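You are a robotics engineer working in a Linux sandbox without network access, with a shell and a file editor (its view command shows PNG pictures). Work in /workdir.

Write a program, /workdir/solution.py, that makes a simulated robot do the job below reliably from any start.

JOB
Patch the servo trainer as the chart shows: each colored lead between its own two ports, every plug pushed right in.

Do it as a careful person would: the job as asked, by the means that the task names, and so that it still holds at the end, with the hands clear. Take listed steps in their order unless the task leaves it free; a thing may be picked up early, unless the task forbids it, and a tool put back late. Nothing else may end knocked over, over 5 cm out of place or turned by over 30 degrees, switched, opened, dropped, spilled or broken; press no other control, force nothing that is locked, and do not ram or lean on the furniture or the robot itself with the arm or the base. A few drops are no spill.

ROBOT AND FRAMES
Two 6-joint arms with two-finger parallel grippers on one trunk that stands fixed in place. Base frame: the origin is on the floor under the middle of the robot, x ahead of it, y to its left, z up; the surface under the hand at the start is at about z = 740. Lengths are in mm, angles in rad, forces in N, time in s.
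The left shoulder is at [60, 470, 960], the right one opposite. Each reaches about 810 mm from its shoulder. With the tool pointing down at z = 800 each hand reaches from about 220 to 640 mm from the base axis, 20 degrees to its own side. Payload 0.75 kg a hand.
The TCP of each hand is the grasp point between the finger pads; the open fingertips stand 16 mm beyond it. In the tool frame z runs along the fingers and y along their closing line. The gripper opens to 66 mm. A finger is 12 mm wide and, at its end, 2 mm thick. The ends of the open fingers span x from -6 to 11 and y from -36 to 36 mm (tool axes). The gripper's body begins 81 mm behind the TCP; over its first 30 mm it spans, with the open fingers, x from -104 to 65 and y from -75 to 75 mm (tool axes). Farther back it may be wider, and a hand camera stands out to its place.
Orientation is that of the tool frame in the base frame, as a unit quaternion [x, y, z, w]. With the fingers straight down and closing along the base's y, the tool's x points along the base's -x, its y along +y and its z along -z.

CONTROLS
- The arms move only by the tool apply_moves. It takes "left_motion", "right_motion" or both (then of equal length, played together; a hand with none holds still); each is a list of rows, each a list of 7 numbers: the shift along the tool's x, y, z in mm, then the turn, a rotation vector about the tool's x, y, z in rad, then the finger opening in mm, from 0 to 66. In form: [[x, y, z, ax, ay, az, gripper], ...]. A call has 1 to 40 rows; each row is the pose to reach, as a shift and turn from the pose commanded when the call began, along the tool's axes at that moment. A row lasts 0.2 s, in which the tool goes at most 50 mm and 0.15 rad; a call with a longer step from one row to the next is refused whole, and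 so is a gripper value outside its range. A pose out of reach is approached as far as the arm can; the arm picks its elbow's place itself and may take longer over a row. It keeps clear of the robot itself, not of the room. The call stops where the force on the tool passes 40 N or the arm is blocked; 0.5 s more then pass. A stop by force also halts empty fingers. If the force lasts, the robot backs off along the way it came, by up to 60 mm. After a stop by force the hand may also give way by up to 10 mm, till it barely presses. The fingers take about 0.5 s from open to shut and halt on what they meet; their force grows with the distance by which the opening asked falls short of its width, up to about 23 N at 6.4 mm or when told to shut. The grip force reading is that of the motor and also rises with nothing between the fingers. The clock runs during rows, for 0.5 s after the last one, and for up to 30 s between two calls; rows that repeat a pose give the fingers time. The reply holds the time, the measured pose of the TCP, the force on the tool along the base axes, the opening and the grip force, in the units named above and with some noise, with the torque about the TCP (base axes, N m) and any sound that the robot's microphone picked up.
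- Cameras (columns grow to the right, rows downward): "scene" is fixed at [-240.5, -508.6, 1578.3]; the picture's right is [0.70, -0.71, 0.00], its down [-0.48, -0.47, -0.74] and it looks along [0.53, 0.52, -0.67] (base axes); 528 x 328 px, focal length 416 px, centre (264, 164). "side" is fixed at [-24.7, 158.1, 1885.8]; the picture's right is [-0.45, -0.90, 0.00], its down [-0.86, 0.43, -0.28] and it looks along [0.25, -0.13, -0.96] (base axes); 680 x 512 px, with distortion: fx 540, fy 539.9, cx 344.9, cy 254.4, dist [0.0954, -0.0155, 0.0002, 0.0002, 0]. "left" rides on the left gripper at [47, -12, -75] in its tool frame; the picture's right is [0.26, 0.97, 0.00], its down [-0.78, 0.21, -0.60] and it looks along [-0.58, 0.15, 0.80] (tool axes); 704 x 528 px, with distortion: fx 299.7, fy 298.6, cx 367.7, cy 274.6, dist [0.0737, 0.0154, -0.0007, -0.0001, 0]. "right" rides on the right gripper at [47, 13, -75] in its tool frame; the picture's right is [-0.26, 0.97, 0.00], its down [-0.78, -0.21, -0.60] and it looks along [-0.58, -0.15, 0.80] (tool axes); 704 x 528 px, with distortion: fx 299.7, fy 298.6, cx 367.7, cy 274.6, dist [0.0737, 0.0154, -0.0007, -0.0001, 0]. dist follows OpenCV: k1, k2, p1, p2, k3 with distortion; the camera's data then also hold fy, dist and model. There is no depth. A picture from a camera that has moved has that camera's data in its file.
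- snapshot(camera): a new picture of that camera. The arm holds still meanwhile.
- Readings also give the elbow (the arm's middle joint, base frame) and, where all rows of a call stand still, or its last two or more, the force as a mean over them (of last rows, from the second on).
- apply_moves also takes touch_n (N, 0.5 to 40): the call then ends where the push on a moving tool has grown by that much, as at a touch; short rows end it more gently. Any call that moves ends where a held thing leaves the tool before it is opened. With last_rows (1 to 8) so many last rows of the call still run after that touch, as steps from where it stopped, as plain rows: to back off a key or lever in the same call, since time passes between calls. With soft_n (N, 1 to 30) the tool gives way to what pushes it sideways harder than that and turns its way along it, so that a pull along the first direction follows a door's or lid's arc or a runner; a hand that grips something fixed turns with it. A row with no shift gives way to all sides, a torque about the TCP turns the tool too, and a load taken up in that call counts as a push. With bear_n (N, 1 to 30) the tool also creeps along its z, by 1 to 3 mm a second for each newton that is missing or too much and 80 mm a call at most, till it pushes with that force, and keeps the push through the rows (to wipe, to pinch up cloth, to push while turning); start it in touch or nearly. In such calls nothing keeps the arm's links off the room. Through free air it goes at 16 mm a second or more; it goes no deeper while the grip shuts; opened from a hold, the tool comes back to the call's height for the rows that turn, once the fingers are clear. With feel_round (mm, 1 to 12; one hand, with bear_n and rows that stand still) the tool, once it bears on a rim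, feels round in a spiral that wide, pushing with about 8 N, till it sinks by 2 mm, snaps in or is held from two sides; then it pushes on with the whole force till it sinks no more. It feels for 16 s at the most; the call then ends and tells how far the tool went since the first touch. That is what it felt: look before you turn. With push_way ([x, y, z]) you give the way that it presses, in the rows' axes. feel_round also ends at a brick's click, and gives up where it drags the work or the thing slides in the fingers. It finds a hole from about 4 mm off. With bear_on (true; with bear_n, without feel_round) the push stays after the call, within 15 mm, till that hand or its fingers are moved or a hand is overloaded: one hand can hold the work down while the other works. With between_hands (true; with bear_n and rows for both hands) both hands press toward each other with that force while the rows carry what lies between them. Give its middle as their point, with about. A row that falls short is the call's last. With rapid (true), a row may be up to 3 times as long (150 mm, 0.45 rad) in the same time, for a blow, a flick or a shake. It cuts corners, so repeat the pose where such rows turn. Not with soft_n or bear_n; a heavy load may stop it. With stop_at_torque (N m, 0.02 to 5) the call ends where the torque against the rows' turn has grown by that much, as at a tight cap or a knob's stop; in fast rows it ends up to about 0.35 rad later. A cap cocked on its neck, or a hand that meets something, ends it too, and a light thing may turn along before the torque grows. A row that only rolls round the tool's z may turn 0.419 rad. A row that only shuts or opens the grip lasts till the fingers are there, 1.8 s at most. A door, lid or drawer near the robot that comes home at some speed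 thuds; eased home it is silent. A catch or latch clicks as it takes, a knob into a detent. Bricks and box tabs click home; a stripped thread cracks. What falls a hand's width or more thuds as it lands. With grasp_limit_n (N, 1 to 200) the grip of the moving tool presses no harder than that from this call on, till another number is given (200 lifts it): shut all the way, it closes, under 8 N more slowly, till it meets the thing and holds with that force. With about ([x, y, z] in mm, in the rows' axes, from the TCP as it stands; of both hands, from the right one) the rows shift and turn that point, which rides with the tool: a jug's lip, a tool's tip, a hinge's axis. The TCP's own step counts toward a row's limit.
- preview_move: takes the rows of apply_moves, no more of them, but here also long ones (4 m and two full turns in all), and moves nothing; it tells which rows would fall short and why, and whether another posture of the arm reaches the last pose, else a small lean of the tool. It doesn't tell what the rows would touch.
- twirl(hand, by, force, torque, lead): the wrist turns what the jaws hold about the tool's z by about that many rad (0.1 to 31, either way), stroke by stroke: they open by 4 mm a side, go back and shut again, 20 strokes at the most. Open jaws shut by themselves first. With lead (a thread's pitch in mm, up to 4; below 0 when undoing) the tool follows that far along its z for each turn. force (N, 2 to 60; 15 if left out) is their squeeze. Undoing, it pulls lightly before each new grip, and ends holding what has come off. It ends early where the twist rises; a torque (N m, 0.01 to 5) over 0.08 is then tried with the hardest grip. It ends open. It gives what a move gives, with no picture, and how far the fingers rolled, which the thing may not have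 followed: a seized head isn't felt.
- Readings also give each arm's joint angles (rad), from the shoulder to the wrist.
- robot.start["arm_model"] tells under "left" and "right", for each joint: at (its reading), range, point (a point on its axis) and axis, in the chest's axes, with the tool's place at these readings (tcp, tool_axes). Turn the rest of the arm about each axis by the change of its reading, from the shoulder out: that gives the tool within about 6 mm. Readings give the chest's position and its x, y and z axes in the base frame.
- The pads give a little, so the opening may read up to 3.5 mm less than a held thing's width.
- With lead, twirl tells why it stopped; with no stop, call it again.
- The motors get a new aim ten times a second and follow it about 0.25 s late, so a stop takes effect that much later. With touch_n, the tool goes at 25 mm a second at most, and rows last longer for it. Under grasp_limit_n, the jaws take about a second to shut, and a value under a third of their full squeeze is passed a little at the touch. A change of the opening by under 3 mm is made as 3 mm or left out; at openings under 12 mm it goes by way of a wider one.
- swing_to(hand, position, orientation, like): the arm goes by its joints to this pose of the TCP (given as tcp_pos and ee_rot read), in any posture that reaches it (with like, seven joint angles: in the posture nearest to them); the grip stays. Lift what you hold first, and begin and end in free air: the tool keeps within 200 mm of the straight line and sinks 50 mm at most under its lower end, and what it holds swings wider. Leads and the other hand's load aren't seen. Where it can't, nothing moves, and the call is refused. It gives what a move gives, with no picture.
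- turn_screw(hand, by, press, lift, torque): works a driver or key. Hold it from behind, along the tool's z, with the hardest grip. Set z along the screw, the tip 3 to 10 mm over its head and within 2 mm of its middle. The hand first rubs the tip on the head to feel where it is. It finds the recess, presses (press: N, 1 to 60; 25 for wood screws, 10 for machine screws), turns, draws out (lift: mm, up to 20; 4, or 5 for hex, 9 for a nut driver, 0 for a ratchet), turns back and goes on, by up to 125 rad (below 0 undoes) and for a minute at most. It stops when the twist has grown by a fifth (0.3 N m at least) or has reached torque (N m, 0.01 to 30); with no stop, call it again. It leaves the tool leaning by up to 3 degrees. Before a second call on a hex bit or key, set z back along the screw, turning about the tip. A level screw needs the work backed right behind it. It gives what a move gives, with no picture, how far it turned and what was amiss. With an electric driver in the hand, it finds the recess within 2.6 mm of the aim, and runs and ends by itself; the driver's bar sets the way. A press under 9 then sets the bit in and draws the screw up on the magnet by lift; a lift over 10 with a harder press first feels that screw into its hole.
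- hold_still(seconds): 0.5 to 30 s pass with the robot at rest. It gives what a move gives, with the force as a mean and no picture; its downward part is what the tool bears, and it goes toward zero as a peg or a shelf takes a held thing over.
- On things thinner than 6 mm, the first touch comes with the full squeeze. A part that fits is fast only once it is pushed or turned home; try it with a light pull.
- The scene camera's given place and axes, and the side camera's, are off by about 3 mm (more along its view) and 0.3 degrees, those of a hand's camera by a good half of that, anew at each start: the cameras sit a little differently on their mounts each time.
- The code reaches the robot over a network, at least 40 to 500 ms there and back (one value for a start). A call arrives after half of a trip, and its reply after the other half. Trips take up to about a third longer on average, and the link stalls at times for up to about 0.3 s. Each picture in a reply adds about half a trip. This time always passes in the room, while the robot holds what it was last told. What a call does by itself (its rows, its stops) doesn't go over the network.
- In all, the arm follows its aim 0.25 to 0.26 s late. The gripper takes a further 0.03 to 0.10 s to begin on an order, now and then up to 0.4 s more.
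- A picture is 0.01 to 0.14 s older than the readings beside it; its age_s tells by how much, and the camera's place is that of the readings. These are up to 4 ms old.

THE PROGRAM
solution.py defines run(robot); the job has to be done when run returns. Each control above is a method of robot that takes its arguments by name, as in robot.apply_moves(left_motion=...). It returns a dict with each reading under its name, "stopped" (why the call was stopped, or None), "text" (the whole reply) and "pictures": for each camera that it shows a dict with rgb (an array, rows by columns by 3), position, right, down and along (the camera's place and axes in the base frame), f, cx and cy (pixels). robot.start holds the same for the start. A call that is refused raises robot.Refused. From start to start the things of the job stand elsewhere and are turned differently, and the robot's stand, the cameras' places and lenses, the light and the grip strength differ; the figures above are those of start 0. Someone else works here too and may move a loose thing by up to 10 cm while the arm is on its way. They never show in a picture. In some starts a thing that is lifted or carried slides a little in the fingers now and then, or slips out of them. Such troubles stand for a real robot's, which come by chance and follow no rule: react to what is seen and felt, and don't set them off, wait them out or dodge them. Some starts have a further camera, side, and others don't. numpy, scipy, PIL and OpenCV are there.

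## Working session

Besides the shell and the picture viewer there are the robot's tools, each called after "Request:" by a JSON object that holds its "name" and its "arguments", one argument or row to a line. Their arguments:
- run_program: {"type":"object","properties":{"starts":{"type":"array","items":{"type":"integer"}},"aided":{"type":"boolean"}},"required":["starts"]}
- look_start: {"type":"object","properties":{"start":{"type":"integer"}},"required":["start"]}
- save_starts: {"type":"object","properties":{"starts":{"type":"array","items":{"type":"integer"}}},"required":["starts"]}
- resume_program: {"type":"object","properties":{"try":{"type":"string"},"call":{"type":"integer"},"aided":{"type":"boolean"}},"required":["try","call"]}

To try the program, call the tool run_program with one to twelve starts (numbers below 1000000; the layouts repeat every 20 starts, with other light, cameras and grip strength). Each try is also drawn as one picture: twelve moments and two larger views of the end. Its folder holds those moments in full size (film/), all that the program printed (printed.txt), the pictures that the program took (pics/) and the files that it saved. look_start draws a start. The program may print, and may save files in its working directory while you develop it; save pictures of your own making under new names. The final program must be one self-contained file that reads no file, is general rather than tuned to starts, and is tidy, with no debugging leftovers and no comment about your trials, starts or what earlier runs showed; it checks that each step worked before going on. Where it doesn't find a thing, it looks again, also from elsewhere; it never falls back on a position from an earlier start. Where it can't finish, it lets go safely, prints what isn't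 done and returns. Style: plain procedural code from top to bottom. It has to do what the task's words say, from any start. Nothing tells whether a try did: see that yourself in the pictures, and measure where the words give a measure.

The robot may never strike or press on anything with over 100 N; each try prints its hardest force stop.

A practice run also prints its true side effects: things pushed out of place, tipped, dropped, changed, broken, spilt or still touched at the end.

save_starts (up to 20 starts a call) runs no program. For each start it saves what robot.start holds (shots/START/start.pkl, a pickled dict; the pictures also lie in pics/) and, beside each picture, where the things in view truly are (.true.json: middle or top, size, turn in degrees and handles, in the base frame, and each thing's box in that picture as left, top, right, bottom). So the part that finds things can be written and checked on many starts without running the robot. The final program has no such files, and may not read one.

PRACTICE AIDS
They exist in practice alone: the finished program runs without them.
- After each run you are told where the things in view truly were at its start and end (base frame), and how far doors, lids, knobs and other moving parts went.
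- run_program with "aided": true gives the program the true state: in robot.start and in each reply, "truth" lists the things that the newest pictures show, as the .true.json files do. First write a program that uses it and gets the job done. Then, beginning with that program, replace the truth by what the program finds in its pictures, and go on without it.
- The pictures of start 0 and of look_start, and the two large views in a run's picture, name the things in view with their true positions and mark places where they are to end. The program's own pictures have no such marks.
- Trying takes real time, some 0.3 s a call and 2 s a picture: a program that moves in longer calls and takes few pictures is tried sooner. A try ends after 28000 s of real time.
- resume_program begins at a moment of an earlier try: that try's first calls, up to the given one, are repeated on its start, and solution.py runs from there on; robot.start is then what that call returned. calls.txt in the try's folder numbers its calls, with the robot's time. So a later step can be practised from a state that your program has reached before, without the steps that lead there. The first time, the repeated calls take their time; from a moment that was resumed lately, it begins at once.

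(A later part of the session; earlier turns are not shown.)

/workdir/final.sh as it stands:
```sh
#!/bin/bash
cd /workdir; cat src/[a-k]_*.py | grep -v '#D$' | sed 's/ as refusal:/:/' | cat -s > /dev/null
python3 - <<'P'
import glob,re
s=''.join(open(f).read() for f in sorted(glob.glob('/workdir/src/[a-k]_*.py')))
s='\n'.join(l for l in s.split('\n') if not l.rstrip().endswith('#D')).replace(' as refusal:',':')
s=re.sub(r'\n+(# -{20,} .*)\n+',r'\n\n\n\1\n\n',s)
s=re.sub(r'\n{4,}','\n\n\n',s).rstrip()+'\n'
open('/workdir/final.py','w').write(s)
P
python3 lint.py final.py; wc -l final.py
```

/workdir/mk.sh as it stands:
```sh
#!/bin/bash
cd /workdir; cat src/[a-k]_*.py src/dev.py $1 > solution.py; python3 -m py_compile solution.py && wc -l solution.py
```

```bash
cd /workdir && cat src/i_plan.py
```

```text
# ---------------------------------------------------------------- what lies where

def free_ports(color):
    return [port for port in S["wiring"][color] if port not in S["plugged"]]


def lying(color):
    return [plug for plug in S["lying"] if plug["color"] == color]


def anchors(color):
    """Where this lead's cord comes out of its plugs that are in a port."""
    return [np.array([-60, PORT_Y[port]]) for port in S["wiring"][color] if port in S["plugged"]]


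def place_of(plug):
    return local(plug["pose"])[:2, 3]


def lead_ends(color):
    return anchors(color) + [place_of(plug) for plug in lying(color)]


def cord_length(color):
    return np.ptp(PORT_Y[list(S["wiring"][color])]) + 180


def loop_gap(points):
    """How far these places of the trainer's frame are outside the loops that finished short leads hang over the table."""
    points = np.asarray(points, float)
    gaps = np.full(points.shape[:-1], np.inf)
    for color in COLORS:
        if not free_ports(color) and cord_length(color) < 280:
            ys = PORT_Y[list(S["wiring"][color])]
            gaps = np.minimum(gaps, np.hypot(np.minimum(points[..., 0] + 114, 0), points[..., 1] - ys.mean()) - np.ptp(ys) / 2)
    return gaps


def covered_by(color, port):
    """The unfinished leads on which this lead's cord comes to lie when it goes into a port."""
    reach, y, found = 100 + 0.2 * cord_length(color), PORT_Y[port], []
    for other in COLORS:
        ends = np.array(sorted(lead_ends(other), key=lambda end: end[1]))
        beneath = on_map(S["cords"][other], block_points((-reach, y - 10, 0), (-10, y + 10, 0), 2)).mean() > 2 / reach
        if len(ends) == 2:
            beneath = ends[0, 1] < y < ends[1, 1] and (beneath or np.interp(y, ends[:, 1], ends[:, 0]) > -reach)
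        if beneath and other != color and free_ports(other):
            found.append(other)
    return found


def note_covers():
    """Forget the covering cords from under which a lead has come out."""
    for color in COLORS:
        ys = [y for _, y in lead_ends(color)]
        S["covers"][color] = [port for port in S["covers"][color]
                              if port in S["plugged"] and (len(ys) < 2 or min(ys) < PORT_Y[port] < max(ys))]


def winding(color, start_y, goal_y):
    """From 0 to 1, how badly a plug's move would wind its cord round another that lies on it."""
    lines, start, goal = PORT_Y[S["covers"][color]], np.asarray(start_y)[..., None], np.asarray(goal_y)[..., None]
    return (ramp(np.abs(lines - goal), 35, 90) * ((lines - start) * (lines - goal) < 0)).max(-1, initial=0)


def note_table(view):
    """Bring the map of the cords and the list of loose plugs up to date with a picture."""
    if view is None:
        return
    flats, shown = flat_masks(view, 4.0)
    for color in COLORS:
        S["cords"][color][shown] = flats[color][shown]
    found = plugs_on_table(view, [color for color in COLORS if free_ports(color)], S["lying"])
    for plug in S["lying"]:
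        outline = carry(local(plug["pose"]), block_points((-20, -9, 0), (20, 9, 0), 8))
        again = [new for new in found if new["color"] == plug["color"] and apart(new["pose"], plug["pose"]) < 25]
        for new in again:
            vote = new["sure"] + 0.8 * plug["sure"] * (new["pose"][:3, 0] @ plug["pose"][:3, 0])
            new.update(pose=new["pose"] @ turn("z", 180 * (vote < 0)), sure=min(abs(vote), 1.0))
        if not again and on_map(shown.astype(np.float32), outline).min() < 0.5:
            found.append({**plug, "view": None})
    found = [{"view": view, **plug} for plug in found
             if sum(apart(plug["pose"], place) < 20 for place in S["phantoms"][plug["color"]]) < 2]
    found.sort(key=lambda plug: -(plug["share"] + min(plug["sure"], 0.5) + 0.3 * (plug["view"] is view)))
    S["lying"] = [plug for color in COLORS
                  for plug in [plug for plug in found if plug["color"] == color][:len(free_ports(color))]]


def forget(plug):
    S["lying"] = [other for other in S["lying"] if other is not plug]


def litter(color, points):
    """The share of these points of the trainer's frame on which other leads lie."""
    return np.max([on_map(S["cords"][other], points) for other in COLORS if other != color], axis=0).mean(-1)


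def missing():
    return {color for color in COLORS if len(lying(color)) < len(free_ports(color))}


def search_table(near, everywhere=False):
    """Look over the table, the nearest places first, till every loose plug is known."""
    rounds = (([(x, y) for x in (-230, -70) for y in (-400, -150, 150, 400)], 400, (-7, 8, 22)),
              ([(x, y) for x in (-30, -150, -260) for y in (-480, -280, -60, 60, 280, 480)], 300, (22, 8, -7)))
    for spots, distance, tilts in rounds:
        while spots and (everywhere or missing() - S["sought"]):
            near = min(spots, key=lambda spot: np.hypot(spot[0] - near[0], spot[1] - near[1]))
            spots.remove(near)
            note_table(look_at((*near, 0), distance, tilts))
        everywhere = False
    S["sought"] = missing()
    say("search done; missing", missing())  #D


# ---------------------------------------------------------------- planning

OPEN, HOVER, GATE_DEPTH, GATE_RISE, DETOUR = 22.0, 45.0, -60.0, 25.0, 10.0


def all_grasps():
    """Ways to take a lying plug, as the tool's pose in its frame, with the lowest fingertip just over the table."""
    grasps = []
    for (station, a), (tilt, b), roll, flip in itertools.product(
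            ((-3, 0), (4, 1), (-9, 1.5), (32, 7)), ((25, 0), (15, 2), (35, 4), (5, 5)), (0, 10, -10, 20, -20, 28, -28), (0, 180)):
        t, r = np.radians(tilt), np.radians(abs(roll))
        bite = (BODY_R - 0.5 - 5 * np.sin(t) * np.cos(r) - 10.5 * np.sin(r)) / (np.cos(t) * np.cos(r))
        if bite > 0.9:
            grasps.append({"tool": tool_at([station, 0, 0], flip, tilt, roll) @ shift(-2, 0, bite - 16), "station": station,
                           "name": (station, tilt, roll, flip), "cost": a + b + 1.5 * (abs(roll) / 10) ** 1.7,
                           "opening": OPEN, "direct": not flip and station < BODY_HALF and abs(roll) <= 10})
    return grasps


GRASPS = all_grasps()
CORD_GRASPS = [{"tool": tool_at([0, 0, 5 * np.sin(np.radians(tilt)) - 0.7], flip, tilt, roll) @ shift(-2, 0, -16),
                "station": 0, "name": (0, tilt, roll, flip), "cost": abs(tilt - 5) / 10 + (roll / 10) ** 2,
                "opening": 13.0, "direct": False}
               for tilt, roll, flip in itertools.product((5, -10, 20), (0, 10, -10, 20, -20), (0, 180))]


def pinched(held):
    """A plug's pose in the tool's frame once the fingers have squared it up, its z toward the wrist."""
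    pitch = np.degrees(np.arctan2(-held[2, 0], held[0, 0]))
    return shift(held[0, 3], 0, held[2, 3]) @ turn("y", pitch) @ turn("x", 180 * (abs(pitch) < 90))


def port_pose(port, trainer=None):
    return (S["trainer"] if trainer is None else trainer) @ shift(0, PORT_Y[port], PORT_Z)


def tool_for(socket, held, roll, depth, aside=0.0, above=0.0):
    """The tool's pose that puts the held plug's tip this deep into a port."""
    return socket @ shift(depth - PIN_TIP, aside, above) @ turn("x", roll) @ inv(held)


def way_in(hand, held, port):
    """The cost and the roll of the best way for this hand to bring the held plug into a port, or None."""
    options = []
    for roll in (0, 10, -10, 20, -20):
        gate = posture(hand, tool_for(port_pose(port), held, roll, GATE_DEPTH, 0, GATE_RISE))
        deep = posture(hand, tool_for(port_pose(port), held, roll, 20))
        if gate is not None and deep is not None:
            options.append((max(strain(gate), strain(deep)) + abs(roll) / 10, roll, deep))
    for cost, roll, deep in sorted(options, key=lambda option: option[0]):
        if clearance(hand, deep, OPEN) > 2:
            return cost, roll
    return None


def best_grasp(color, plug, port, limit=np.inf, grasps=GRASPS, hands=HANDS, detour=DETOUR):
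    """The cheapest grasp of a lying plug; it is direct if the same grip can take the plug into the port."""
    plug, best, ways = levelled(plug), None, {}
    crowding = {station: 25 * litter(color, carry(local(plug), block_points((station - 8, -14, 0), (station + 8, 14, 0), 2)))
                + 15 * ramp(loop_gap(carry(local(plug), (station, 0, 0))), 14, 2)
                for station in {grasp["station"] for grasp in grasps}}
    ranked = [(grasp["cost"] + crowding[grasp["station"]] + 3 * S["tried"].count((color, grasp["name"])), grasp)
              for grasp in grasps]
    for base, grasp in sorted(ranked, key=lambda item: item[0]):
        for hand in hands if base + detour * (not grasp["direct"]) < limit else ():
            tool = plug @ grasp["tool"]
            low = posture(hand, tool)
            high = None if low is None else posture(hand, shift(0, 0, HOVER) @ tool)
            if high is None:
                continue
            key = (hand,) + grasp["name"][:2]
            if grasp["direct"] and key not in ways:
                ways[key] = way_in(hand, pinched(inv(grasp["tool"])), port)
            way = grasp["direct"] and ways[key]
            cost = base + max(strain(low), strain(high)) + (min(way[0], DETOUR) if way else detour)
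            if cost < limit:
                gap = min(clearance(hand, q, grasp["opening"]) for q in (low, high))
                cost += max(4 - gap, 0)
                if gap > 1 and cost < limit:
                    best, limit = {"cost": cost, "hand": hand, "grasp": grasp, "tool": tool, "direct": bool(way)}, cost
    return best


def spot_cost(color, spots):
    """How ill-suited these places of the trainer's frame are for a loose plug to lie."""
    spots = np.asarray(spots, float)
    around = spots[..., None, :2] + block_points((-24, -24, 0), (24, 24, 0), 4)[::2, :2]
    under_ports = np.clip(spots[..., 0] + 130, 0, None) * (np.abs(spots[..., 1]) < BOX_SIZE[1] + 40)
    by_edge = np.clip(near_limit() + 83 - spots[..., 0], 0, None)
    return (20 * litter(color, around) + under_ports / 6 + 8 * ramp(loop_gap(spots), 45, 5)
            + by_edge / 15 + np.clip(by_edge - 45, 0, None) / 4)


def trail(end, path, length, stiff=0.0):
    """The places of a cord's end while its other end goes along a path: pulled when taut, pushed when within stiff."""
    places = []
    for point in np.concatenate([np.linspace(a, b, 20) for a, b in itertools.pairwise(np.broadcast_arrays(*path))]):
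        span = np.linalg.norm(end - point, axis=-1, keepdims=True) + 1e-6
        end = point + (end - point) * np.clip(span, stiff, length) / span
        places.append(end)
    return np.array(places)


def mate_after(mate, path):
    """Where a loose plug ends when its mate is carried along a path, the risk that it falls, and how far it is pushed."""
    start, length = place_of(mate), cord_length(mate["color"]) + 25
    stiff = min(190, np.linalg.norm(start - path[0]))
    places, limp = trail(start, path, length, stiff), trail(start, path, length)
    risk = ramp(places[..., 0].min(0), min(near_limit() + 40, start[0] - 5), min(near_limit() - 10, start[0] - 30))
    return (places[-1] + limp[-1]) / 2, risk, np.linalg.norm(places - limp, axis=-1).max(0)


def shoving(mate, start, goals):
    """The cost of what laying a plug down at these places does to its loose mate; the lead follows a mate that falls."""
    _, risk, pushed = mate_after(mate, [start, goals])
    return 40 * risk + np.minimum(pushed / 8, 20)


def best_lane(plug, mate, port):
    """How far from the face to carry a plug so that its loose mate ends in a good place: cost, lane, place."""
    options = []
    for lane in np.arange(GATE_DEPTH - PIN_TIP, near_limit() + 110, -50):
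        end, risk, _ = mate_after(mate, [place_of(plug), (lane, PORT_Y[port]), (-30, PORT_Y[port])])
        moved = np.linalg.norm(end - place_of(mate)) > 15
        options.append((float(spot_cost(plug["color"], end)) * moved + 15 * risk - lane / 60 - 2, lane, end))
    return min(options, key=lambda option: option[0])


def cover_harm(color, port):
    """What it does to other leads that this cord comes to lie on them beyond their own ports."""
    total = 0.0
    for other in covered_by(color, port):
        own = PORT_Y[list(S["wiring"][other])]
        outside = max(own.min() - PORT_Y[port], PORT_Y[port] - own.max())
        drawn_through = outside > 225 and not anchors(other)
        total += (8 if drawn_through else 45) * ramp(outside, 20, 90)
    return total


def harm(plug, port):
    """What filling this port now does to other plugs: it may shut them in, or lie on a cord that they must leave."""
    total = sum(cover_harm(plug["color"], free) * (1 if free == port else 0.3) for free in free_ports(plug["color"]))
    for other in S["lying"]:
        x, y = place_of(other) - [0, PORT_Y[port]]
        if other is not plug:
            total += (50 if x > -90 else 4 if x > -150 else 0) * ramp(abs(y), 65, 40)
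    return total


def next_job():
    """The loose plug to take next with its port; aside is set if it only has to be moved out of the way."""
    jobs = []
    for plug in S["lying"]:
        color, (x, y) = plug["color"], place_of(plug)
        mate = next((other for other in lying(color) if other is not plug), None)
        for port in free_ports(color):
            job = {"plug": plug, "port": port, "lane": GATE_DEPTH - PIN_TIP, "mate": mate, "aside": False,
                   "detour": DETOUR, "harm": harm(plug, port)}
            cost = abs(y - PORT_Y[port]) / 150 - x / 60 + 4 * S["setbacks"].count(color) - 12 * (len(free_ports(color)) == 1)
            cost -= 6 * ramp(plug["pose"][0, 3], STAND_X + 80, STAND_X + 40)
            if x > -90 and abs(y) < BOX_SIZE[1] + 25:
                jobs.append((cost + 32, {**job, "aside": True, "harm": 0}))
            if mate:
                drag_cost, job["lane"], job["end"] = best_lane(plug, mate, port)
                twin = sum(S["wiring"][color]) - port
                cost += drag_cost + 12 * ((job["end"][1] - PORT_Y[port]) * (PORT_Y[twin] - PORT_Y[port]) < 0)
                job["detour"] += shoving(mate, (x, y), (-175, PORT_Y[port]))
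            jobs.append((cost + 60 * winding(color, y, PORT_Y[port]), job))
    best, least = None, np.inf
    for cost, job in sorted(jobs, key=lambda item: item[0] + item[1]["harm"]):
        plug = job["plug"]
        plan = best_grasp(plug["color"], plug["pose"], job["port"], least - cost, detour=job["detour"])
        total = plan and cost + plan["cost"] + job["harm"] * (1 if plan["direct"] else 0.3)
        if plan and total < least:
            best, least = {**job, **plan}, total
    return best


def best_spot(hand, held, job):
    """The tool's pose for laying the held plug where it can be taken straight to its port, or at least nearer to that."""
    color, port, start = job["plug"]["color"], job["port"], local(hand_pose(hand) @ held)
    grid = np.array(list(itertools.product((-110, -135, -160, -190), range(-440, 441, 40), range(-150, 181, 30))), float)
    costs = (spot_cost(color, grid) + np.hypot(*(grid[:, :2] - start[:2, 3]).T) / 100
             + np.abs(grid[:, 1] - PORT_Y[port]) / 150 + np.abs(wrap(grid[:, 2] - heading(start))) / 45)
    tails = grid[:, :2] + TAIL * np.c_[np.cos(np.radians(grid[:, 2])), np.sin(np.radians(grid[:, 2]))]
    for anchor in anchors(color):
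        costs[np.linalg.norm(tails - anchor, axis=1) > cord_length(color) - 45] = np.inf
    costs += 30 * winding(color, start[1, 3], grid[:, 1])
    if job["mate"]:
        x, y = (grid[:, :2] - place_of(job["mate"])).T
        costs += np.maximum(np.abs(wrap(grid[:, 2] - np.degrees(np.arctan2(y, x)))) - 30, 0) / 10
        costs += shoving(job["mate"], start[:2, 3], grid[:, :2])
    fingers = np.r_[on_finger(FINGER_POINTS, 1, 17), on_finger(FINGER_POINTS, -1, 17)]
    best, least = None, np.inf
    for k in np.argsort(costs):
        spot = S["trainer"] @ shift(grid[k, 0], grid[k, 1], BODY_R + 1) @ turn("z", grid[k, 2])
        for roll in (0, 15, -15) if costs[k] < least else ():
            tool = spot @ turn("x", roll) @ inv(held)
            tool = shift(0, 0, max(1 - carry(local(tool), fingers)[:, 2].min(), 0)) @ tool
            low, high = posture(hand, tool), posture(hand, shift(0, 0, HOVER) @ tool)
            if low is not None and high is not None and clearance(hand, low, OPEN) > 3:
                cost = costs[k] + strain(low) + abs(roll) / 15
                onward = best_grasp(color, spot, port, min(least - cost, DETOUR))
                cost += onward["cost"] if onward else DETOUR + 5
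                if cost < least:
                    best, least = tool, cost
                break
    return best


def cord_points(color):
    """Places on the table where this lead's bare cord lies, some millimetres apart, with its heading there."""
    layer = cv2.GaussianBlur(S["cords"][color], (0, 0), 0.8)
    found = (layer > 0.5) & (MAP_X > near_limit() + 8) & (np.abs(MAP_Y) < TABLE_SIDE)
    found &= (MAP_X < 0) | (np.abs(MAP_Y) > BOX_SIZE[1] + 30)
    points = np.c_[MAP_X[found], MAP_Y[found]]
    angles = np.radians(np.arange(0, 180, 10))
    ways = np.c_[np.cos(angles), np.sin(angles)]
    filled = on_map(layer, points[:, None, None] + ways[:, None] * np.arange(-12, 13, 3)[:, None]).mean(-1)
    best = filled.argmax(1)
    across = on_map(layer, points[:, None] + (ways[best, ::-1] * [-1, 1])[:, None] * np.array([0, -1.5, 1.5, -7, 7])[:, None])
    ridge = (filled.max(1) > 0.5) & (across.argmax(1) == 0) & (across[:, 3:].max(1) < 0.3)
    points = np.c_[points, np.degrees(angles[best])][ridge]
    return points[np.unique(points[:, :2] // 8, axis=0, return_index=True)[1]]


def along_cord(start, points):
    """How far each of a cord's points is from start along the cord, across short gaps in it."""
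    nodes = np.r_[[start], points[:, :2]]
    gaps = np.linalg.norm(nodes[:, None] - nodes, axis=2) + 0.01
    return dijkstra(gaps * (gaps < np.r_[120, np.full(len(points), 45)][:, None]), indices=0)[1:]


def plan_tug(color, plug):
    """Where to take a cord and pull it to, so that a plug that is shut in or (None) out of sight comes into the open."""
    points, home = cord_points(color), PORT_Y[free_ports(color)[0]]
    if len(points) < 5:
        return None
    if plug:
        end, hidden = place_of(plug), 0
    else:
        known = lead_ends(color) + [points[len(points) // 2, :2]]
        reach = along_cord(known[0], points)
        end, hidden = points[np.where(reach < cord_length(color) + 60, reach, 0).argmax(), :2], 30
    angles, options = np.radians(np.arange(0, 360, 20)), []
    moves = np.concatenate([length * np.c_[np.cos(angles), np.sin(angles)] for length in (70, 110, 150, 200)])
    for k, slack in enumerate(along_cord(end, points)):
        here, goals = points[k, :2], points[k, :2] + moves
        if 45 < slack + hidden < cord_length(color):
            ends = trail(end, [here, goals], slack)[-1]
            good = (moves @ (here - end) >= 0) & (np.linalg.norm(ends - end, axis=1) > 35)
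            for anchor in anchors(color):
                limit = max(np.linalg.norm(here - anchor), cord_length(color) - 20 - slack - hidden)
                good &= np.linalg.norm(goals - anchor, axis=1) <= limit
            costs = spot_cost(color, ends) + spot_cost(color, goals) / 3 + np.linalg.norm(moves, axis=1) / 100 + slack / 80
            for margin in np.sign(end[1] - home) * np.array([0, 25, 50]) if anchors(color) else ():
                costs += 20 * winding(color, here[1] + margin / 2, home) + 8 * winding(color, ends[:, 1] + margin, home)
            costs += 4 * sum(np.linalg.norm(here - place) < 40 for place in S["tugs"][color])
            swept = here + moves * np.linspace(0, 1, 12)[:, None, None]
            for port in S["plugged"]:
                costs += 8 * ((np.abs(swept[..., 1] - PORT_Y[port]) < 10) & (swept[..., 0] > -140)).any(0)
            options += [(costs[m], k, m, ends[m]) for m in np.flatnonzero(good)]
    best, least, grasps = None, np.inf, {}
    for cost, k, m, place in sorted(options, key=lambda option: option[0]):
        if cost + DETOUR < least and k not in grasps:
            cord = S["trainer"] @ shift(*points[k, :2]) @ turn("z", points[k, 2])
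            grasps[k] = best_grasp(color, cord, None, least - cost, CORD_GRASPS)
        if grasps.get(k) and cost + grasps[k]["cost"] < least:
            hand, tool, move = grasps[k]["hand"], grasps[k]["tool"], S["trainer"][:2, :2] @ moves[m]
            path = [posture(hand, shift(*(u * move), 10) @ tool) for u in (1, 0.75, 0.5, 0.25)]
            if all(q is not None and clearance(hand, q, OPEN) > 2 for q in path):
                least = cost + grasps[k]["cost"]
                best = {**grasps[k], "color": color, "point": points[k, :2], "move": move, "end": place, "lost": not plug}
    return best


def is_stuck(plug):
    """Whether a plug cannot be grasped, lies beyond a cord that covers its own, or has given trouble under a loop."""
    color, place = plug["color"], place_of(plug)
    port = free_ports(color)[0]
    return (loop_gap(place) < 15 and S["setbacks"].count(color) > len(S["tugs"][color])
            or anchors(color) and winding(color, place[1], PORT_Y[port]) > 0.5 or not best_grasp(color, plug["pose"], port))


def next_tug(desperate):
    """A tug for a plug that is stuck, or that is missing when its turn has come."""
    for color in COLORS:
        stuck = list(filter(is_stuck, lying(color)))
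        if color in missing() and (desperate or anchors(color)):
            stuck.append(None)
        for plug in stuck if len(S["tugs"][color]) < 6 else ():
            plan = plan_tug(color, plug)
            if plan:
                return plan
    return None
```

View /workdir/runs/033_start170/film.png

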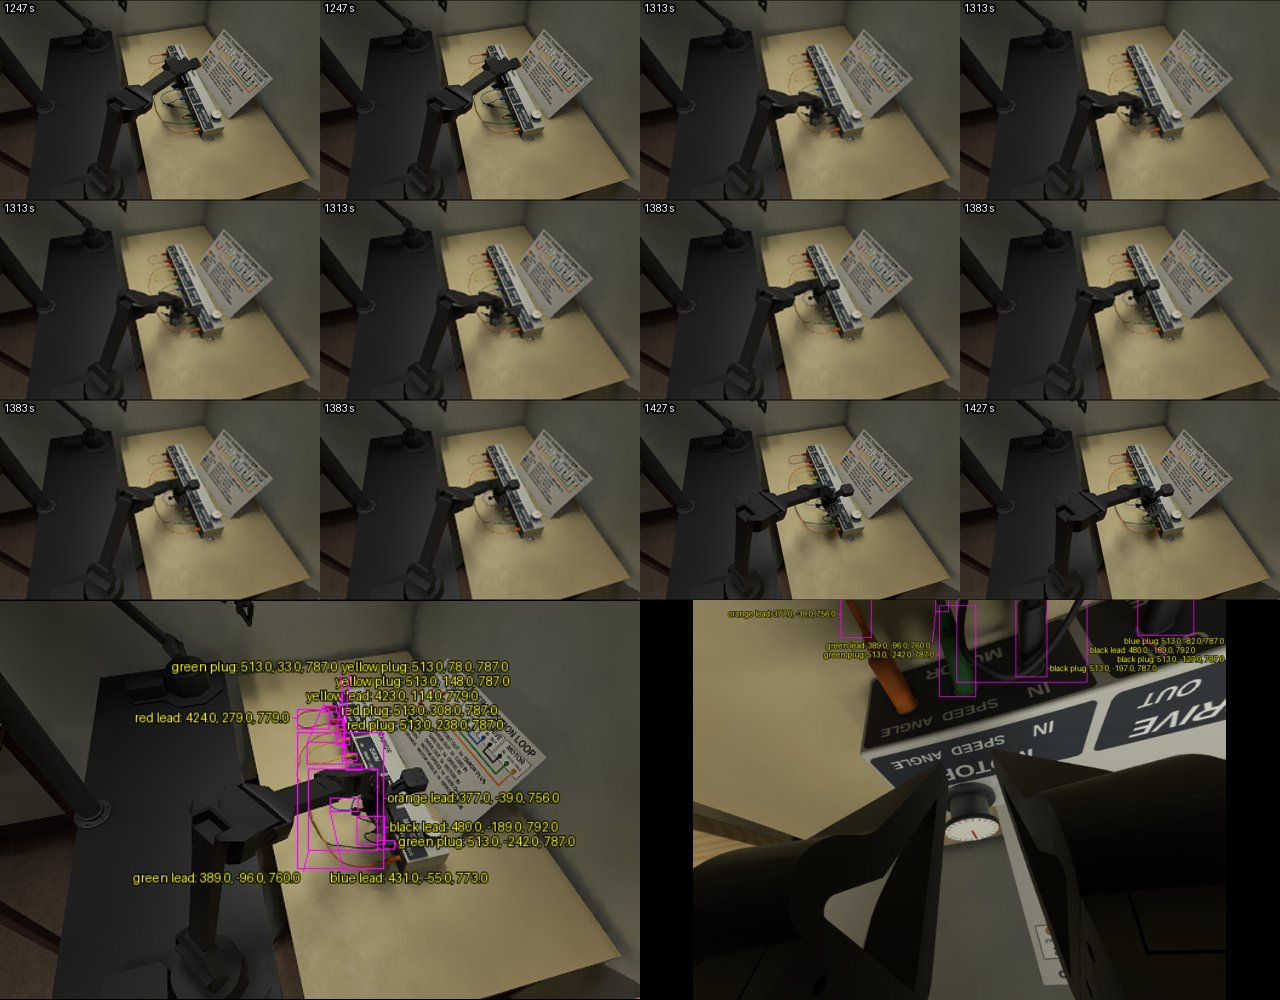

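```bash
cd /workdir && ./final.sh && cat src/c_trainer.py src/d_hand.py src/f_route.py src/g_start.py src/h_chart.py | grep -v '#D$' | cut -c1-170 | head -c 29000
```

```text
unused globals []
long lines []
2051 final.py

# ---------------------------------------------------------------- the trainer

def local(t):
    return inv(S["trainer"]) @ t


def trainer_edges():
    """Points on the printed edges, with the way from dark to light and the face's normal."""
    front, top = [-1, 0, 0], [0, 0, 1]
    rows = []
    for y in PORT_Y:
        for angle in np.arange(16) * np.pi / 8:
            out = np.array([0, np.cos(angle), np.sin(angle)])
            rows.append([np.array([0, y, PORT_Z]) + RING_R * out, -out, front])
    for first, last in MODULES:
        high, low = PORT_Y[first] + PANEL_HALF, PORT_Y[last] - PANEL_HALF
        for y in np.linspace(low + 6, high - 6, int((high - low) / 8)):
            rows.append([[0, y, PANEL_Z[1]], [0, 0, 1], front])
            rows.append([[0, y, PANEL_Z[0]], [0, 0, -1], front])
            rows.append([[LABEL_X[0], y, BOX_SIZE[2]], [-1, 0, 0], top])
            rows.append([[LABEL_X[1], y, BOX_SIZE[2]], [1, 0, 0], top])
        for y, way in ((high, 1), (low, -1)):
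            if abs(y) < PORT_Y[0]:
                for u in np.linspace(0.1, 0.9, 14):
                    rows.append([[0, y, PANEL_Z[0] + u * np.ptp(PANEL_Z)], [0, way, 0], front])
                    rows.append([[LABEL_X[0] + u * np.ptp(LABEL_X), y, BOX_SIZE[2]], [0, way, 0], top])
    return np.array(rows, float).transpose(1, 0, 2)


EDGES, EDGE_WAYS, EDGE_FACES = trainer_edges()


def edges_in_view(view, seen):
    """Pixels, normals and visibility of the edges, for the trainer's pose in the camera's frame."""
    points = carry(seen, EDGES)
    rot = seen[:3, :3].T
    uv = pixels(view, points)
    along = pixels(view, points + 0.1 * np.cross(EDGE_FACES, EDGE_WAYS) @ rot) - uv
    across = pixels(view, points + 0.1 * EDGE_WAYS @ rot) - uv
    normals = np.c_[-along[:, 1], along[:, 0]]
    normals *= (np.sign((normals * across).sum(1)) / (np.linalg.norm(normals, axis=1) + 1e-9))[:, None]
    facing = ((EDGE_FACES @ rot) * points).sum(1) < -0.3 * np.linalg.norm(points, axis=1)
    clear = sample(view["clear"], uv, 0.0) > 0.99 if "clear" in view else np.isfinite(sample(view["gray"], uv))
    return uv, normals, facing & clear & (points[:, 2] > 20)


def track_trainer(view, seen, spans, prior=(30.0, 0.2)):
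    """Fit the trainer's pose in the camera's frame to the picture's edges."""
    weights = 1.0 / np.repeat(prior, 3)
    first = seen
    for span in spans:
        uv, normals, visible = edges_in_view(view, seen)
        offset, peak, level, ok = edge_search(view["gray"], uv, normals, span)
        ok &= visible & (peak > 0.08 * level) & (peak > 2.5)
        if ok.sum() < 12:
            return {"seen": seen, "hits": 0, "share": 0.0}
        target, normals, points = (uv + offset[:, None] * normals)[ok], normals[ok], EDGES[ok]
        for _ in range(4):
            at = carry(seen, points)
            here = pixels(view, at)
            miss = ((here - target) * normals).sum(1)
            slope = np.stack([((pixels(view, at + 0.01 * e) - here) * normals).sum(1) * 100 for e in np.eye(3)], 1)
            jac = np.c_[slope, np.cross(at, slope)]
            trust = 1 / (1 + (miss * 6 / span) ** 2) / 0.3
            info = jac.T @ (jac * trust[:, None])
            step = np.linalg.solve(info + np.diag(weights ** 2),
                                   -jac.T @ (miss * trust) - weights ** 2 * untwist(seen @ inv(first)))
            seen = twist(step) @ seen
    hits = int((np.abs(miss) < 0.7).sum())
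    return {"seen": seen, "hits": hits, "share": hits / visible.sum(), "info": info}


def trainer_guesses(view, count=4):
    """Likely trainer poses: its dark labels on the white top, matched in a view from above."""
    scale = 3.0
    xs, ys = np.meshgrid(np.arange(-21, 87, scale), np.arange(-348, 349, scale), indexing="ij")
    template = ((xs > 0) & (np.abs(ys) < BOX_SIZE[1])).astype(np.float32)
    template[(xs <= 0) | (np.abs(ys) >= BOX_SIZE[1])] = 0.5
    for first, last in MODULES:
        template[(xs > LABEL_X[0]) & (xs < LABEL_X[1]) & (ys < PORT_Y[first] + PANEL_HALF)
                 & (ys > PORT_Y[last] - PANEL_HALF)] = 0.0
    template = cv2.GaussianBlur(template, (0, 0), 0.8)
    template -= cv2.GaussianBlur(template, (0, 0), 3.0)
    gx, gy = np.meshgrid(np.arange(300, 850, scale), np.arange(-650, 750, scale), indexing="ij")
    grid = np.stack([gx, gy, np.full_like(gx, TABLE_Z + BOX_SIZE[2])], -1)
    found = []
    for yaw in np.arange(-20, 20.1, 1.0):
        frame = shift(550, 0, 0) @ turn("z", yaw) @ shift(-550, 0, 0)
        flat = np.log(sample(view["gray"], project(view, carry(frame, grid)), 60.0) + 20)
        flat = np.clip(flat - cv2.GaussianBlur(flat, (0, 0), 3.0), -0.3, 0.3)
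        match = cv2.matchTemplate(flat, template, cv2.TM_CCORR)
        for _ in range(2):
            i, j = np.unravel_index(match.argmax(), match.shape)
            found.append((match[i, j], frame @ shift(gx[i, j] - xs[0, 0], gy[i, j] - ys[0, 0], TABLE_Z)))
            match[max(i - 5, 0):i + 6, max(j - 10, 0):j + 11] = -np.inf
    guesses = []
    for _, guess in sorted(found, key=lambda item: -item[0]):
        if all(np.linalg.norm(guess[:3, 3] - known[:3, 3]) > 25 for known in guesses):
            guesses.append(guess)
    return guesses[:count]


def sight_trainer(view, trainer, doubt):
    """Fit the trainer in a hand's picture; the hand may be turned by up to doubt from where it seems."""
    expected = inv(view["pose"]) @ trainer
    if doubt < 0.02:
        return track_trainer(view, expected, (4, 3, 2, 2), (3.0, 0.02))
    _, normals, visible = edges_in_view(view, expected)
    soft = np.log(cv2.GaussianBlur(view["gray"], (0, 0), 2.5) + 15)
    slopes = np.dstack(np.gradient(soft)[::-1])
    steps = np.arange(-doubt, doubt + 1e-6, 0.016)
    turns = np.stack(np.meshgrid(steps, steps, steps[::2]), -1).reshape(-1, 3)
    fits = []
    for pivot in carry(inv(S[view["hand"]]["mount"]), [(0, 0, 0), (0, 0, -S[view["hand"]]["hand"])]):
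        points = carry(expected, EDGES[visible][::2]) - pivot
        moved = points @ Rotation.from_rotvec(turns).as_matrix().transpose(0, 2, 1) + pivot
        rise = (sample(slopes, pixels(view, moved), 0.0) * normals[visible][::2]).sum(-1)
        score = np.clip(rise, -0.04, 0.04).sum(1)
        for _ in range(8):
            best = turns[score.argmax()]
            score[np.abs(turns - best).max(1) < 0.02] = -np.inf
            seen = pose(pos=pivot) @ twist(np.r_[0, 0, 0, best]) @ pose(pos=-pivot) @ expected
            fits.append(track_trainer(view, seen, (8, 6, 6, 4, 3, 2, 2), (12.0, 0.05)))
    return max(fits, key=lambda fit: fit["hits"])


def add_sight(view, fit):
    if fit["hits"] < 60 or fit["share"] < 0.55:
        return False
    spread = 3 * np.linalg.inv(fit["info"] + np.eye(6) * 1e-4) + np.diag(np.repeat([0.25, 0.001], 3) ** 2)
    S["sights"].append({"hand": view["hand"], "q": view["q"], "seen": fit["seen"],
                        "weight": np.linalg.cholesky(np.linalg.inv(spread)).T})
    return True


def calibrate():
    """Fit the trainer's place and each arm's joint and tool errors to all sights of the trainer."""
    arm_spread = [0.012, 0.008, 0.008, 0.04, 0.04, 0.04, 3, 3, 3, 0.01, 0.01, 0.04]
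    spread = np.r_[1e3, 1e3, 1.0, 1.0, arm_spread, arm_spread]

    def placed(x):
        return pose(about_z(x[3]), [x[0], x[1], TABLE_Z + x[2]])

    def misses(x):
        out = []
        for sight in S["sights"]:
            hand = sight["hand"]
            camera = true_pose(hand, sight["q"], x[4:16] if hand == "left" else x[16:]) @ S[hand]["mount"]
            miss = sight["weight"] @ untwist(inv(camera) @ placed(x) @ inv(sight["seen"]))
            out.append(miss / (1 + miss @ miss / 40) ** 0.35)
        return np.r_[np.ravel(out), x / spread]

    trainer = S["trainer"]
    x = np.r_[trainer[:3, 3] - [0, 0, TABLE_Z], np.radians(heading(trainer)), S["left"]["errors"], S["right"]["errors"]]
    x = least_squares(misses, x, x_scale=np.minimum(spread, 5), max_nfev=12).x
    S["trainer"], S["left"]["errors"], S["right"]["errors"] = placed(x), x[4:16], x[16:]

# ---------------------------------------------------------------- the fingers

FINGER_BLADE = [(7, 0, 16), (7, 2, 16), (-3, 0, 16), (-3, 2, 16), (12.7, 14, -12), (12, 2.7, -12), (16, 26, -35),
                (16, 5, -35), (-22, 26, -35), (-21.5, 5, -35), (-31, 7, -58), (-31, 30, -58), (16, 30, -58)]
FINGER_ROOT = [(16, 5, -35), (16, 26, -35), (24, 6, -44), (24, 29, -44), (28, 7, -54), (28, 30, -54), (27, 7, -63),
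               (27, 30, -63), (18, 7, -80), (18, 30, -80), (-26, 7, -80), (-26, 30, -80), (-31, 7, -58), (-31, 30, -58)]
FINGER_EDGES = (((-2.7, -0.15, 16), (-21.3, 5.1, -35), (-1, -1, 0)), ((6.9, 1.95, 16), (12.75, 13.75, -12), (1, 1, 0)))


def on_finger(points, side, opening):
    return (np.array(points, float) + [0, opening / 2, 0]) * [1, side, 1]


def find_fingers(views):
    """Correct the camera's place on the hand by the outline of the fingers in its pictures."""
    arm, view = S[views[0]["hand"]], views[0]
    brightest = np.max([each["gray"] for each in views], axis=0)
    opening = np.mean([each["opening"] for each in views])
    points, ways, outs = [], [], []
    for side in (-1, 1):
        for tip, root, out in FINGER_EDGES:
            tip, root = on_finger([tip, root], side, opening)
            for u in np.linspace(0.1, 0.95, 14):
                points.append(tip + u * (root - tip))
                ways.append(0.01 * (root - tip))
                outs.append(np.array(out) * [0.1, 0.1 * side, 0])
    points = np.array(points)

    def seen(at):
        return pixels(view, carry(inv(arm["nominal mount"]), at))

    along = seen(points + ways) - seen(points)
    normals = np.c_[-along[:, 1], along[:, 0]] / np.linalg.norm(along, axis=1)[:, None]
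    normals *= np.sign(((seen(points + outs) - seen(points)) * normals).sum(1))[:, None]
    off = np.zeros(3)
    for span in (22, 12, 6, 3, 2):
        offset, peak, _, ok = edge_search(brightest, seen(points + off), normals, span)
        ok &= peak > 5
        target = seen(points + off) + offset[:, None] * normals
        off = least_squares(lambda x: np.r_[((seen(points + x) - target) * normals).sum(1)[ok], x * 0.05],
                            off, loss="cauchy", f_scale=span / 5).x
    if ok.sum() >= 30:
        arm["mount"] = pose(pos=-off) @ arm["nominal mount"]


def clear_of_fingers(view):
    """1 where the picture is not hidden by the hand's own fingers."""
    clear = np.ones(view["gray"].shape, np.float32)
    steps = np.linspace(0, 1, 8)[:, None]
    for side in (-1, 1):
        for part in (FINGER_BLADE, FINGER_ROOT):
            corners = carry(inv(S[view["hand"]]["mount"]), on_finger(part, side, view["opening"]))
            points = (corners[:, None, None] * steps + corners[None, :, None] * (1 - steps)).reshape(-1, 3)
            outline = cv2.convexHull(pixels(view, points[points[:, 2] > 3]).round().astype(np.int32))
            cv2.fillConvexPoly(clear, outline, 0.0)
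    return cv2.erode(clear, np.ones((3, 3), np.uint8))



# ---------------------------------------------------------------- keeping clear

FINGER_SECTIONS = np.array([(-80, -26, 18, 7, 30), (-55, -31, 28, 7, 30), (-35, -22, 16, 5, 26), (0, -9, 10, 1.5, 10),
                            (16, -3, 7, 0, 2)])
HAND_BLOCKS = (((-40, -75, -110), (28, 75, -75)), ((35, -28, -100), (62, 28, -68)),
               ((-118, -22, -140), (-40, 22, -85)), ((-40, -45, -200), (40, 45, -110)))
FIXTURES = (((0, -BOX_SIZE[1], -10), BOX_SIZE), ((35, -358, -10), (65, 358, 12)),
            ((52, -300, 0), (106, -247, 122)), ((135, -600, 0), (400, 600, 300)))
STAND_X, STAND_Z = 180.0, 840.0
HAND_Y, ELBOW_Y, ELBOW_X = 600.0, 520.0, -130.0


def block_points(low, high, step):
    axes = [np.linspace(a, b, int((b - a) / step) + 2) for a, b in zip(low, high)]
    return np.stack(np.meshgrid(*axes), -1).reshape(-1, 3)


def finger_points():
    rows = []
    for z in np.linspace(-80, 16, 17):
        front, back, inner, outer = (np.interp(z, FINGER_SECTIONS[:, 0], column) for column in FINGER_SECTIONS.T[1:])
        rows += [(x, y, z) for x in np.linspace(front, back, 4) for y in (inner, outer)]
    return np.array(rows)


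BODY_POINTS = np.concatenate([block_points(low, high, 15) for low, high in HAND_BLOCKS])
FINGER_POINTS = finger_points()


def box_distance(points, low, high):
    beyond = np.maximum(np.subtract(low, points), np.subtract(points, high))
    return (np.linalg.norm(np.maximum(beyond, 0), axis=1) + np.minimum(beyond.max(1), 0)).min(initial=50.0)


def near_limit():
    """Where the open table ends toward the robot, at its edge or under the stand, in the trainer's frame."""
    return max(TABLE_FRONT, STAND_X + 7 - S["trainer"][0, 3])


def plugged_box(port):
    return (TAIL - BODY_HALF - 4, PORT_Y[port] - 8, PORT_Z - 8), (0, PORT_Y[port] + 8, PORT_Z + 8)


def clearance(hand, q, opening, floor=-5.0, held=None):
    """The arm's least distance from the trainer, its plugs, the stand and the walls, and its fingers' from floor."""
    fingers = np.r_[on_finger(FINGER_POINTS, 1, opening), on_finger(FINGER_POINTS, -1, opening)]
    if held is not None:
        fingers = np.r_[fingers, carry(held, [(x, 0, 0) for x in (TAIL, 0, BODY_HALF, 32, PIN_TIP + 3)])]
    points, tool = np.r_[fingers, BODY_POINTS], true_pose(hand, q)
    local = carry(inv(S["trainer"]) @ tool, points)
    gaps = [local[:len(fingers), 2].min() - floor, local[len(fingers):, 2].min() - 18]
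    near = local[(local[:, 0] > -80) & (local[:, 2] < 320)]
    gaps += [box_distance(near, *box) for box in FIXTURES + tuple(plugged_box(port) for port in S["plugged"])]
    by_motors, _, (_, _, elbow, *_) = arm_chain(hand, q)
    for frame in (tool, by_motors):
        placed = carry(frame, points)
        gaps += [np.maximum(placed[:, 0] - STAND_X, placed[:, 2] - STAND_Z).min(), HAND_Y - np.abs(placed[:, 1]).max()]
    return min(gaps + [ELBOW_Y - abs(elbow[1]), elbow[0] - ELBOW_X])


def route(hand, start, goal, lift, step):
    """Postures from start to goal: the wrist's joints turn evenly while the TCP goes over an arch of this height."""
    first, last = motor_pose(hand, start)[:3, 3], motor_pose(hand, goal)[:3, 3]
    turning = np.abs(goal - start)[3:].sum()
    count = int(max((np.linalg.norm(last - first) + 2 * lift) / step, turning / 0.14)) + 2
    q, path = start, []
    for u in np.arange(1, count) / count:
        point = first + u * (last - first) + [0, 0, lift * np.sin(np.pi * u) ** 0.5]
        q = np.r_[q[:3], (start + u * (goal - start))[3:]]
        for _ in range(5):
            miss = point - motor_pose(hand, q)[:3, 3]
            jac = jacobian(hand, q)[:, :3]
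            q[:3] += np.clip(np.linalg.solve(jac.T @ jac + 100 * np.eye(3), jac.T @ miss), -0.2, 0.2)
            q[2] = np.clip(q[2], 0.6, 2.9)
        path.append(q)
    return path + [goal]


def best_route(hand, start, goal, opening, step=40, held=None):
    """The lowest route that keeps clear, with its least clearance."""
    def room(q):
        return clearance(hand, q, opening, 20, held)

    wanted, best = min(room(start), room(goal), 15) - 1, None
    for lift in (0, 25, 60) if held is not None else (0, 25, 60, 120, 180):
        path = route(hand, start, goal, lift, step)
        least = min(room(q) for q in path)
        if best is None or least > best[1] + 1:
            best = path, least
        if least >= wanted:
            break
    return best


def parking(hand):
    return joints_for(hand, tool_at([290, SIDE[hand] * 490, 1030], 0, 10))


def rise(hand):
    """Draw the hand straight up from wherever it is low."""
    here = hand_pose(hand)
    height = TABLE_Z + 110 - here[2, 3]
    if height > 10:
        go(hand, shift(0, 0, height) @ here, 15, rest=0)


def park(hand):
    if np.abs(S[hand]["q"] - parking(hand)).max() > 0.2:
        rise(hand)
        if not follow(hand, best_route(hand, S[hand]["q"], parking(hand), 66)[0], rest=0):
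            swing(hand, parking(hand))


def travel(hand, goal, grip):
    """Take an empty hand to a posture, once the other hand is out of the way."""
    park(OTHER[hand])
    for _ in range(2):
        path, least = best_route(hand, S[hand]["q"], goal, max(grip, S[hand]["opening"]))
        if least > 0 and follow(hand, path, grip):
            return True
        park(hand)
        set_grip(hand, grip)
    return False


def look_at(point, distance, tilts=(-7, 8, 22)):
    """A picture with this point of the trainer's frame in its clear part, from the handiest side, or None."""
    point = carry(S["trainer"], point)
    options = []
    for hand, share, tilt, roll in itertools.product(HANDS, (1.0, 0.8, 0.65), tilts, (0, 15, 30)):
        tool = tool_at(np.zeros(3), 0, tilt, -SIDE[hand] * roll) @ turn("z", SIDE[hand] * 15)
        tool[:3, 3] = point - carry(tool @ S[hand]["mount"], np.array([0, -0.51, 0.86]) * distance * share)
        q = posture(hand, tool)
        if q is not None:
            cost = strain(q) + 10 * (1 - share) + abs(tilt - tilts[0]) / 15 + roll / 15
            options.append((cost + np.abs(q - S[hand]["q"])[:3].max(), hand, q))
    for _, hand, q in sorted(options, key=lambda option: option[0]):
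        if clearance(hand, q, 66, 60) > 15:
            return look(hand) if travel(hand, q, 66) else None
    return None


# ---------------------------------------------------------------- getting bearings

BEARING_POSES = ((-170, 100, 240, -15, 35), (-140, 100, 190, -30, 40), (-120, 150, 130, 15, 35), (-190, 250, 110, -45, 20),
                 (-140, 330, 140, -80, 25), (-190, 100, 100, 0, 5), (-130, 80, 125, 60, 30), (-45, 60, 155, 0, 25),
                 (-45, 250, 155, 0, 25))


def likely_trainer(views, failed):
    """The guess at the trainer's pose that fits all these pictures best, away from those that failed."""
    def hits(guess):
        return sum(track_trainer(view, inv(view["pose"]) @ guess, (5, 3, 2, 2), (8.0, 0.008))["hits"] for view in views)

    guesses = [guess for view in views for guess in trainer_guesses(view)]
    return max(guesses, key=lambda guess: (sum(apart(guess, other) < 40 for other in failed) < 2, hits(guess)))


def learn_hand(hand, sighted):
    """Look at the trainer from several postures to learn where this hand truly is."""
    views, found = [], 0
    for x, y, z, yaw, tilt in BEARING_POSES:
        place = [S["trainer"][0, 3] + x, SIDE[hand] * y, TABLE_Z + z]
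        q = posture(hand, tool_at(place, SIDE[hand] * yaw, tilt))
        if q is None or clearance(hand, q, 66, 40) < 10 or not travel(hand, q, 66):
            continue
        views.append(look(hand))
        fit = sight_trainer(views[-1], S["trainer"], 0.05 if found else 0.15)
        if add_sight(views[-1], fit):
            found += 1
            sighted.append((views[-1], fit["seen"]))
            calibrate()
    if found >= 3:
        find_fingers(views)
        calibrate()
    return found >= 3


def best_slide(sighted):
    """The modules look alike: how far to slide the trainer along its row so that it fits these sights best."""
    def hits(y):
        return sum(track_trainer(view, seen @ shift(0, y, 0), (4, 3, 2, 2), (3.0, 0.02))["hits"] for view, seen in sighted)

    return max(sorted(np.unique(np.subtract.outer(PORT_Y, PORT_Y)), key=abs), key=hits)


def get_bearings(start):
    """Find the trainer in the fixed cameras' pictures and calibrate both hands on it."""
    for hand in HANDS:
        set_up_arm(hand, start)
    take_readings(start)
    cameras, failed, slide = [name for name in start["pictures"] if name not in HANDS], [], 0.0
    for _ in range(6):
        for hand in HANDS:
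            S[hand]["errors"] = np.zeros(12)
            swing(hand, parking(hand))
        if slide:
            guess = S["trainer"] @ shift(0, slide, 0)
        else:
            pictures = [start["pictures"][name] for name in cameras]
            pictures += [S["robot"].snapshot(camera=name)["pictures"][name] for name in cameras]
            guess = likely_trainer([make_view(picture) for picture in pictures], failed)
        S["trainer"], S["sights"], sighted = guess, [], []
        learnt = all(learn_hand(hand, sighted) for hand in HANDS)
        slide = best_slide(sighted)
        if learnt and not slide:
            return True
        failed.append(guess)
        for hand in HANDS:
            park(hand)
    return False


# ---------------------------------------------------------------- the chart

CHART_X, CHART_Z = 245.0, 190.0


def wiring_in(view):
    """Each color's two ports, from the chart's row of dots, which is spaced like the ports; None if unreadable."""
    y, z = np.meshgrid(np.arange(450, -450, -1.0), np.arange(CHART_Z + 170, CHART_Z - 130, -1.0))
    uv = project(view, carry(S["trainer"], np.stack([np.full_like(y, CHART_X), y, z], -1)))
    rgb = cv2.GaussianBlur(sample(view["rgb"], uv, 0.0), (0, 0), 1.2) + 5
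    ink = rgb / cv2.morphologyEx(rgb, cv2.MORPH_CLOSE, np.ones((25, 25), np.uint8))
    ink[sample(view["clear"], uv, 0.0) < 0.99] = 1.0
    red, blue = ink[..., 0] - ink[..., 1], ink[..., 2] - ink[..., 1]
    hue = np.degrees(np.arctan2(blue, red))
    nearest = np.argmin([np.abs(wrap(hue - middle)) for middle, _, _ in HUES.values()], axis=0)
    marks = [cv2.morphologyEx(((nearest == k) & (np.hypot(red, blue) > 0.17)).astype(np.uint8), cv2.MORPH_OPEN,
                              np.ones((3, 3), np.uint8)) for k in range(len(HUES))]
    rows, columns = y.shape
    lines = []
    for slope in np.arange(-0.16, 0.161, 0.005):
        across = np.clip((np.arange(rows)[:, None] + slope * (np.arange(columns) - columns / 2)).round().astype(int), 0, rows - 1)
        sheared = np.array([mark[across, np.arange(columns)] for mark in marks])
        runs = (sheared[..., 1:] > sheared[..., :-1]).sum(-1)
        for row in np.flatnonzero((runs == 2).all(0) & (sheared.sum(-1) < 45).all(0)):
            lines.append((int(sheared[:, row].sum()), sheared[:, row], ink[across[row], np.arange(columns)].mean(1)))
    for _, profiles, shade in sorted(lines, key=lambda item: -item[0])[:20]:
        dots = sorted((np.mean(run), color) for profile, color in zip(profiles, HUES)
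                      for run in ndimage.value_indices(ndimage.label(profile)[0], ignore_value=0).values())
        if len(dots) != 10:
            continue
        at, fits = np.array([column for column, _ in dots]), []
        for black in itertools.combinations(range(12), 2):
            others = np.delete(np.arange(12), black)
            a, b, c = np.linalg.lstsq(np.c_[PORT_Y[others], np.ones(10), -at * PORT_Y[others]], at, rcond=None)[0]
            expected = (a * PORT_Y + b) / (c * PORT_Y + 1)
            if np.interp(expected[list(black)], np.arange(columns), shade).max() < 0.6:
                fits.append((np.abs(expected[others] - at).max(), black, others))
        if fits and min(fit[0] for fit in fits) < 3.5:
            _, black, others = min(fits, key=lambda fit: fit[0])
            return {"black": black, **{color: tuple(int(port) for port, dot in zip(others, dots) if dot[1] == color)
                                       for color in HUES}}
    return None


def read_chart():
    """Look at the chart, from other places too if need be, till two readings agree."""
    readings = []
    for y, distance, z in ((-40, 400, 0), (40, 400, 0), (0, 450, -30), (-120, 450, 0), (120, 450, 0), (0, 350, 30)):
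        view = look_at((CHART_X, y, CHART_Z + z), distance, tilts=(60, 50, 70))
        wiring = view and wiring_in(view)
        if wiring and wiring in readings:
            return wiring
        readings += [wiring] if wiring else []
    return readings[0] if len(readings) == 1 else None
```

```bash
cd /workdir && mkdir -p old/src_034 && cp src/*.py old/src_034/ && ./mk.sh
```

```text
2145 solution.py
```

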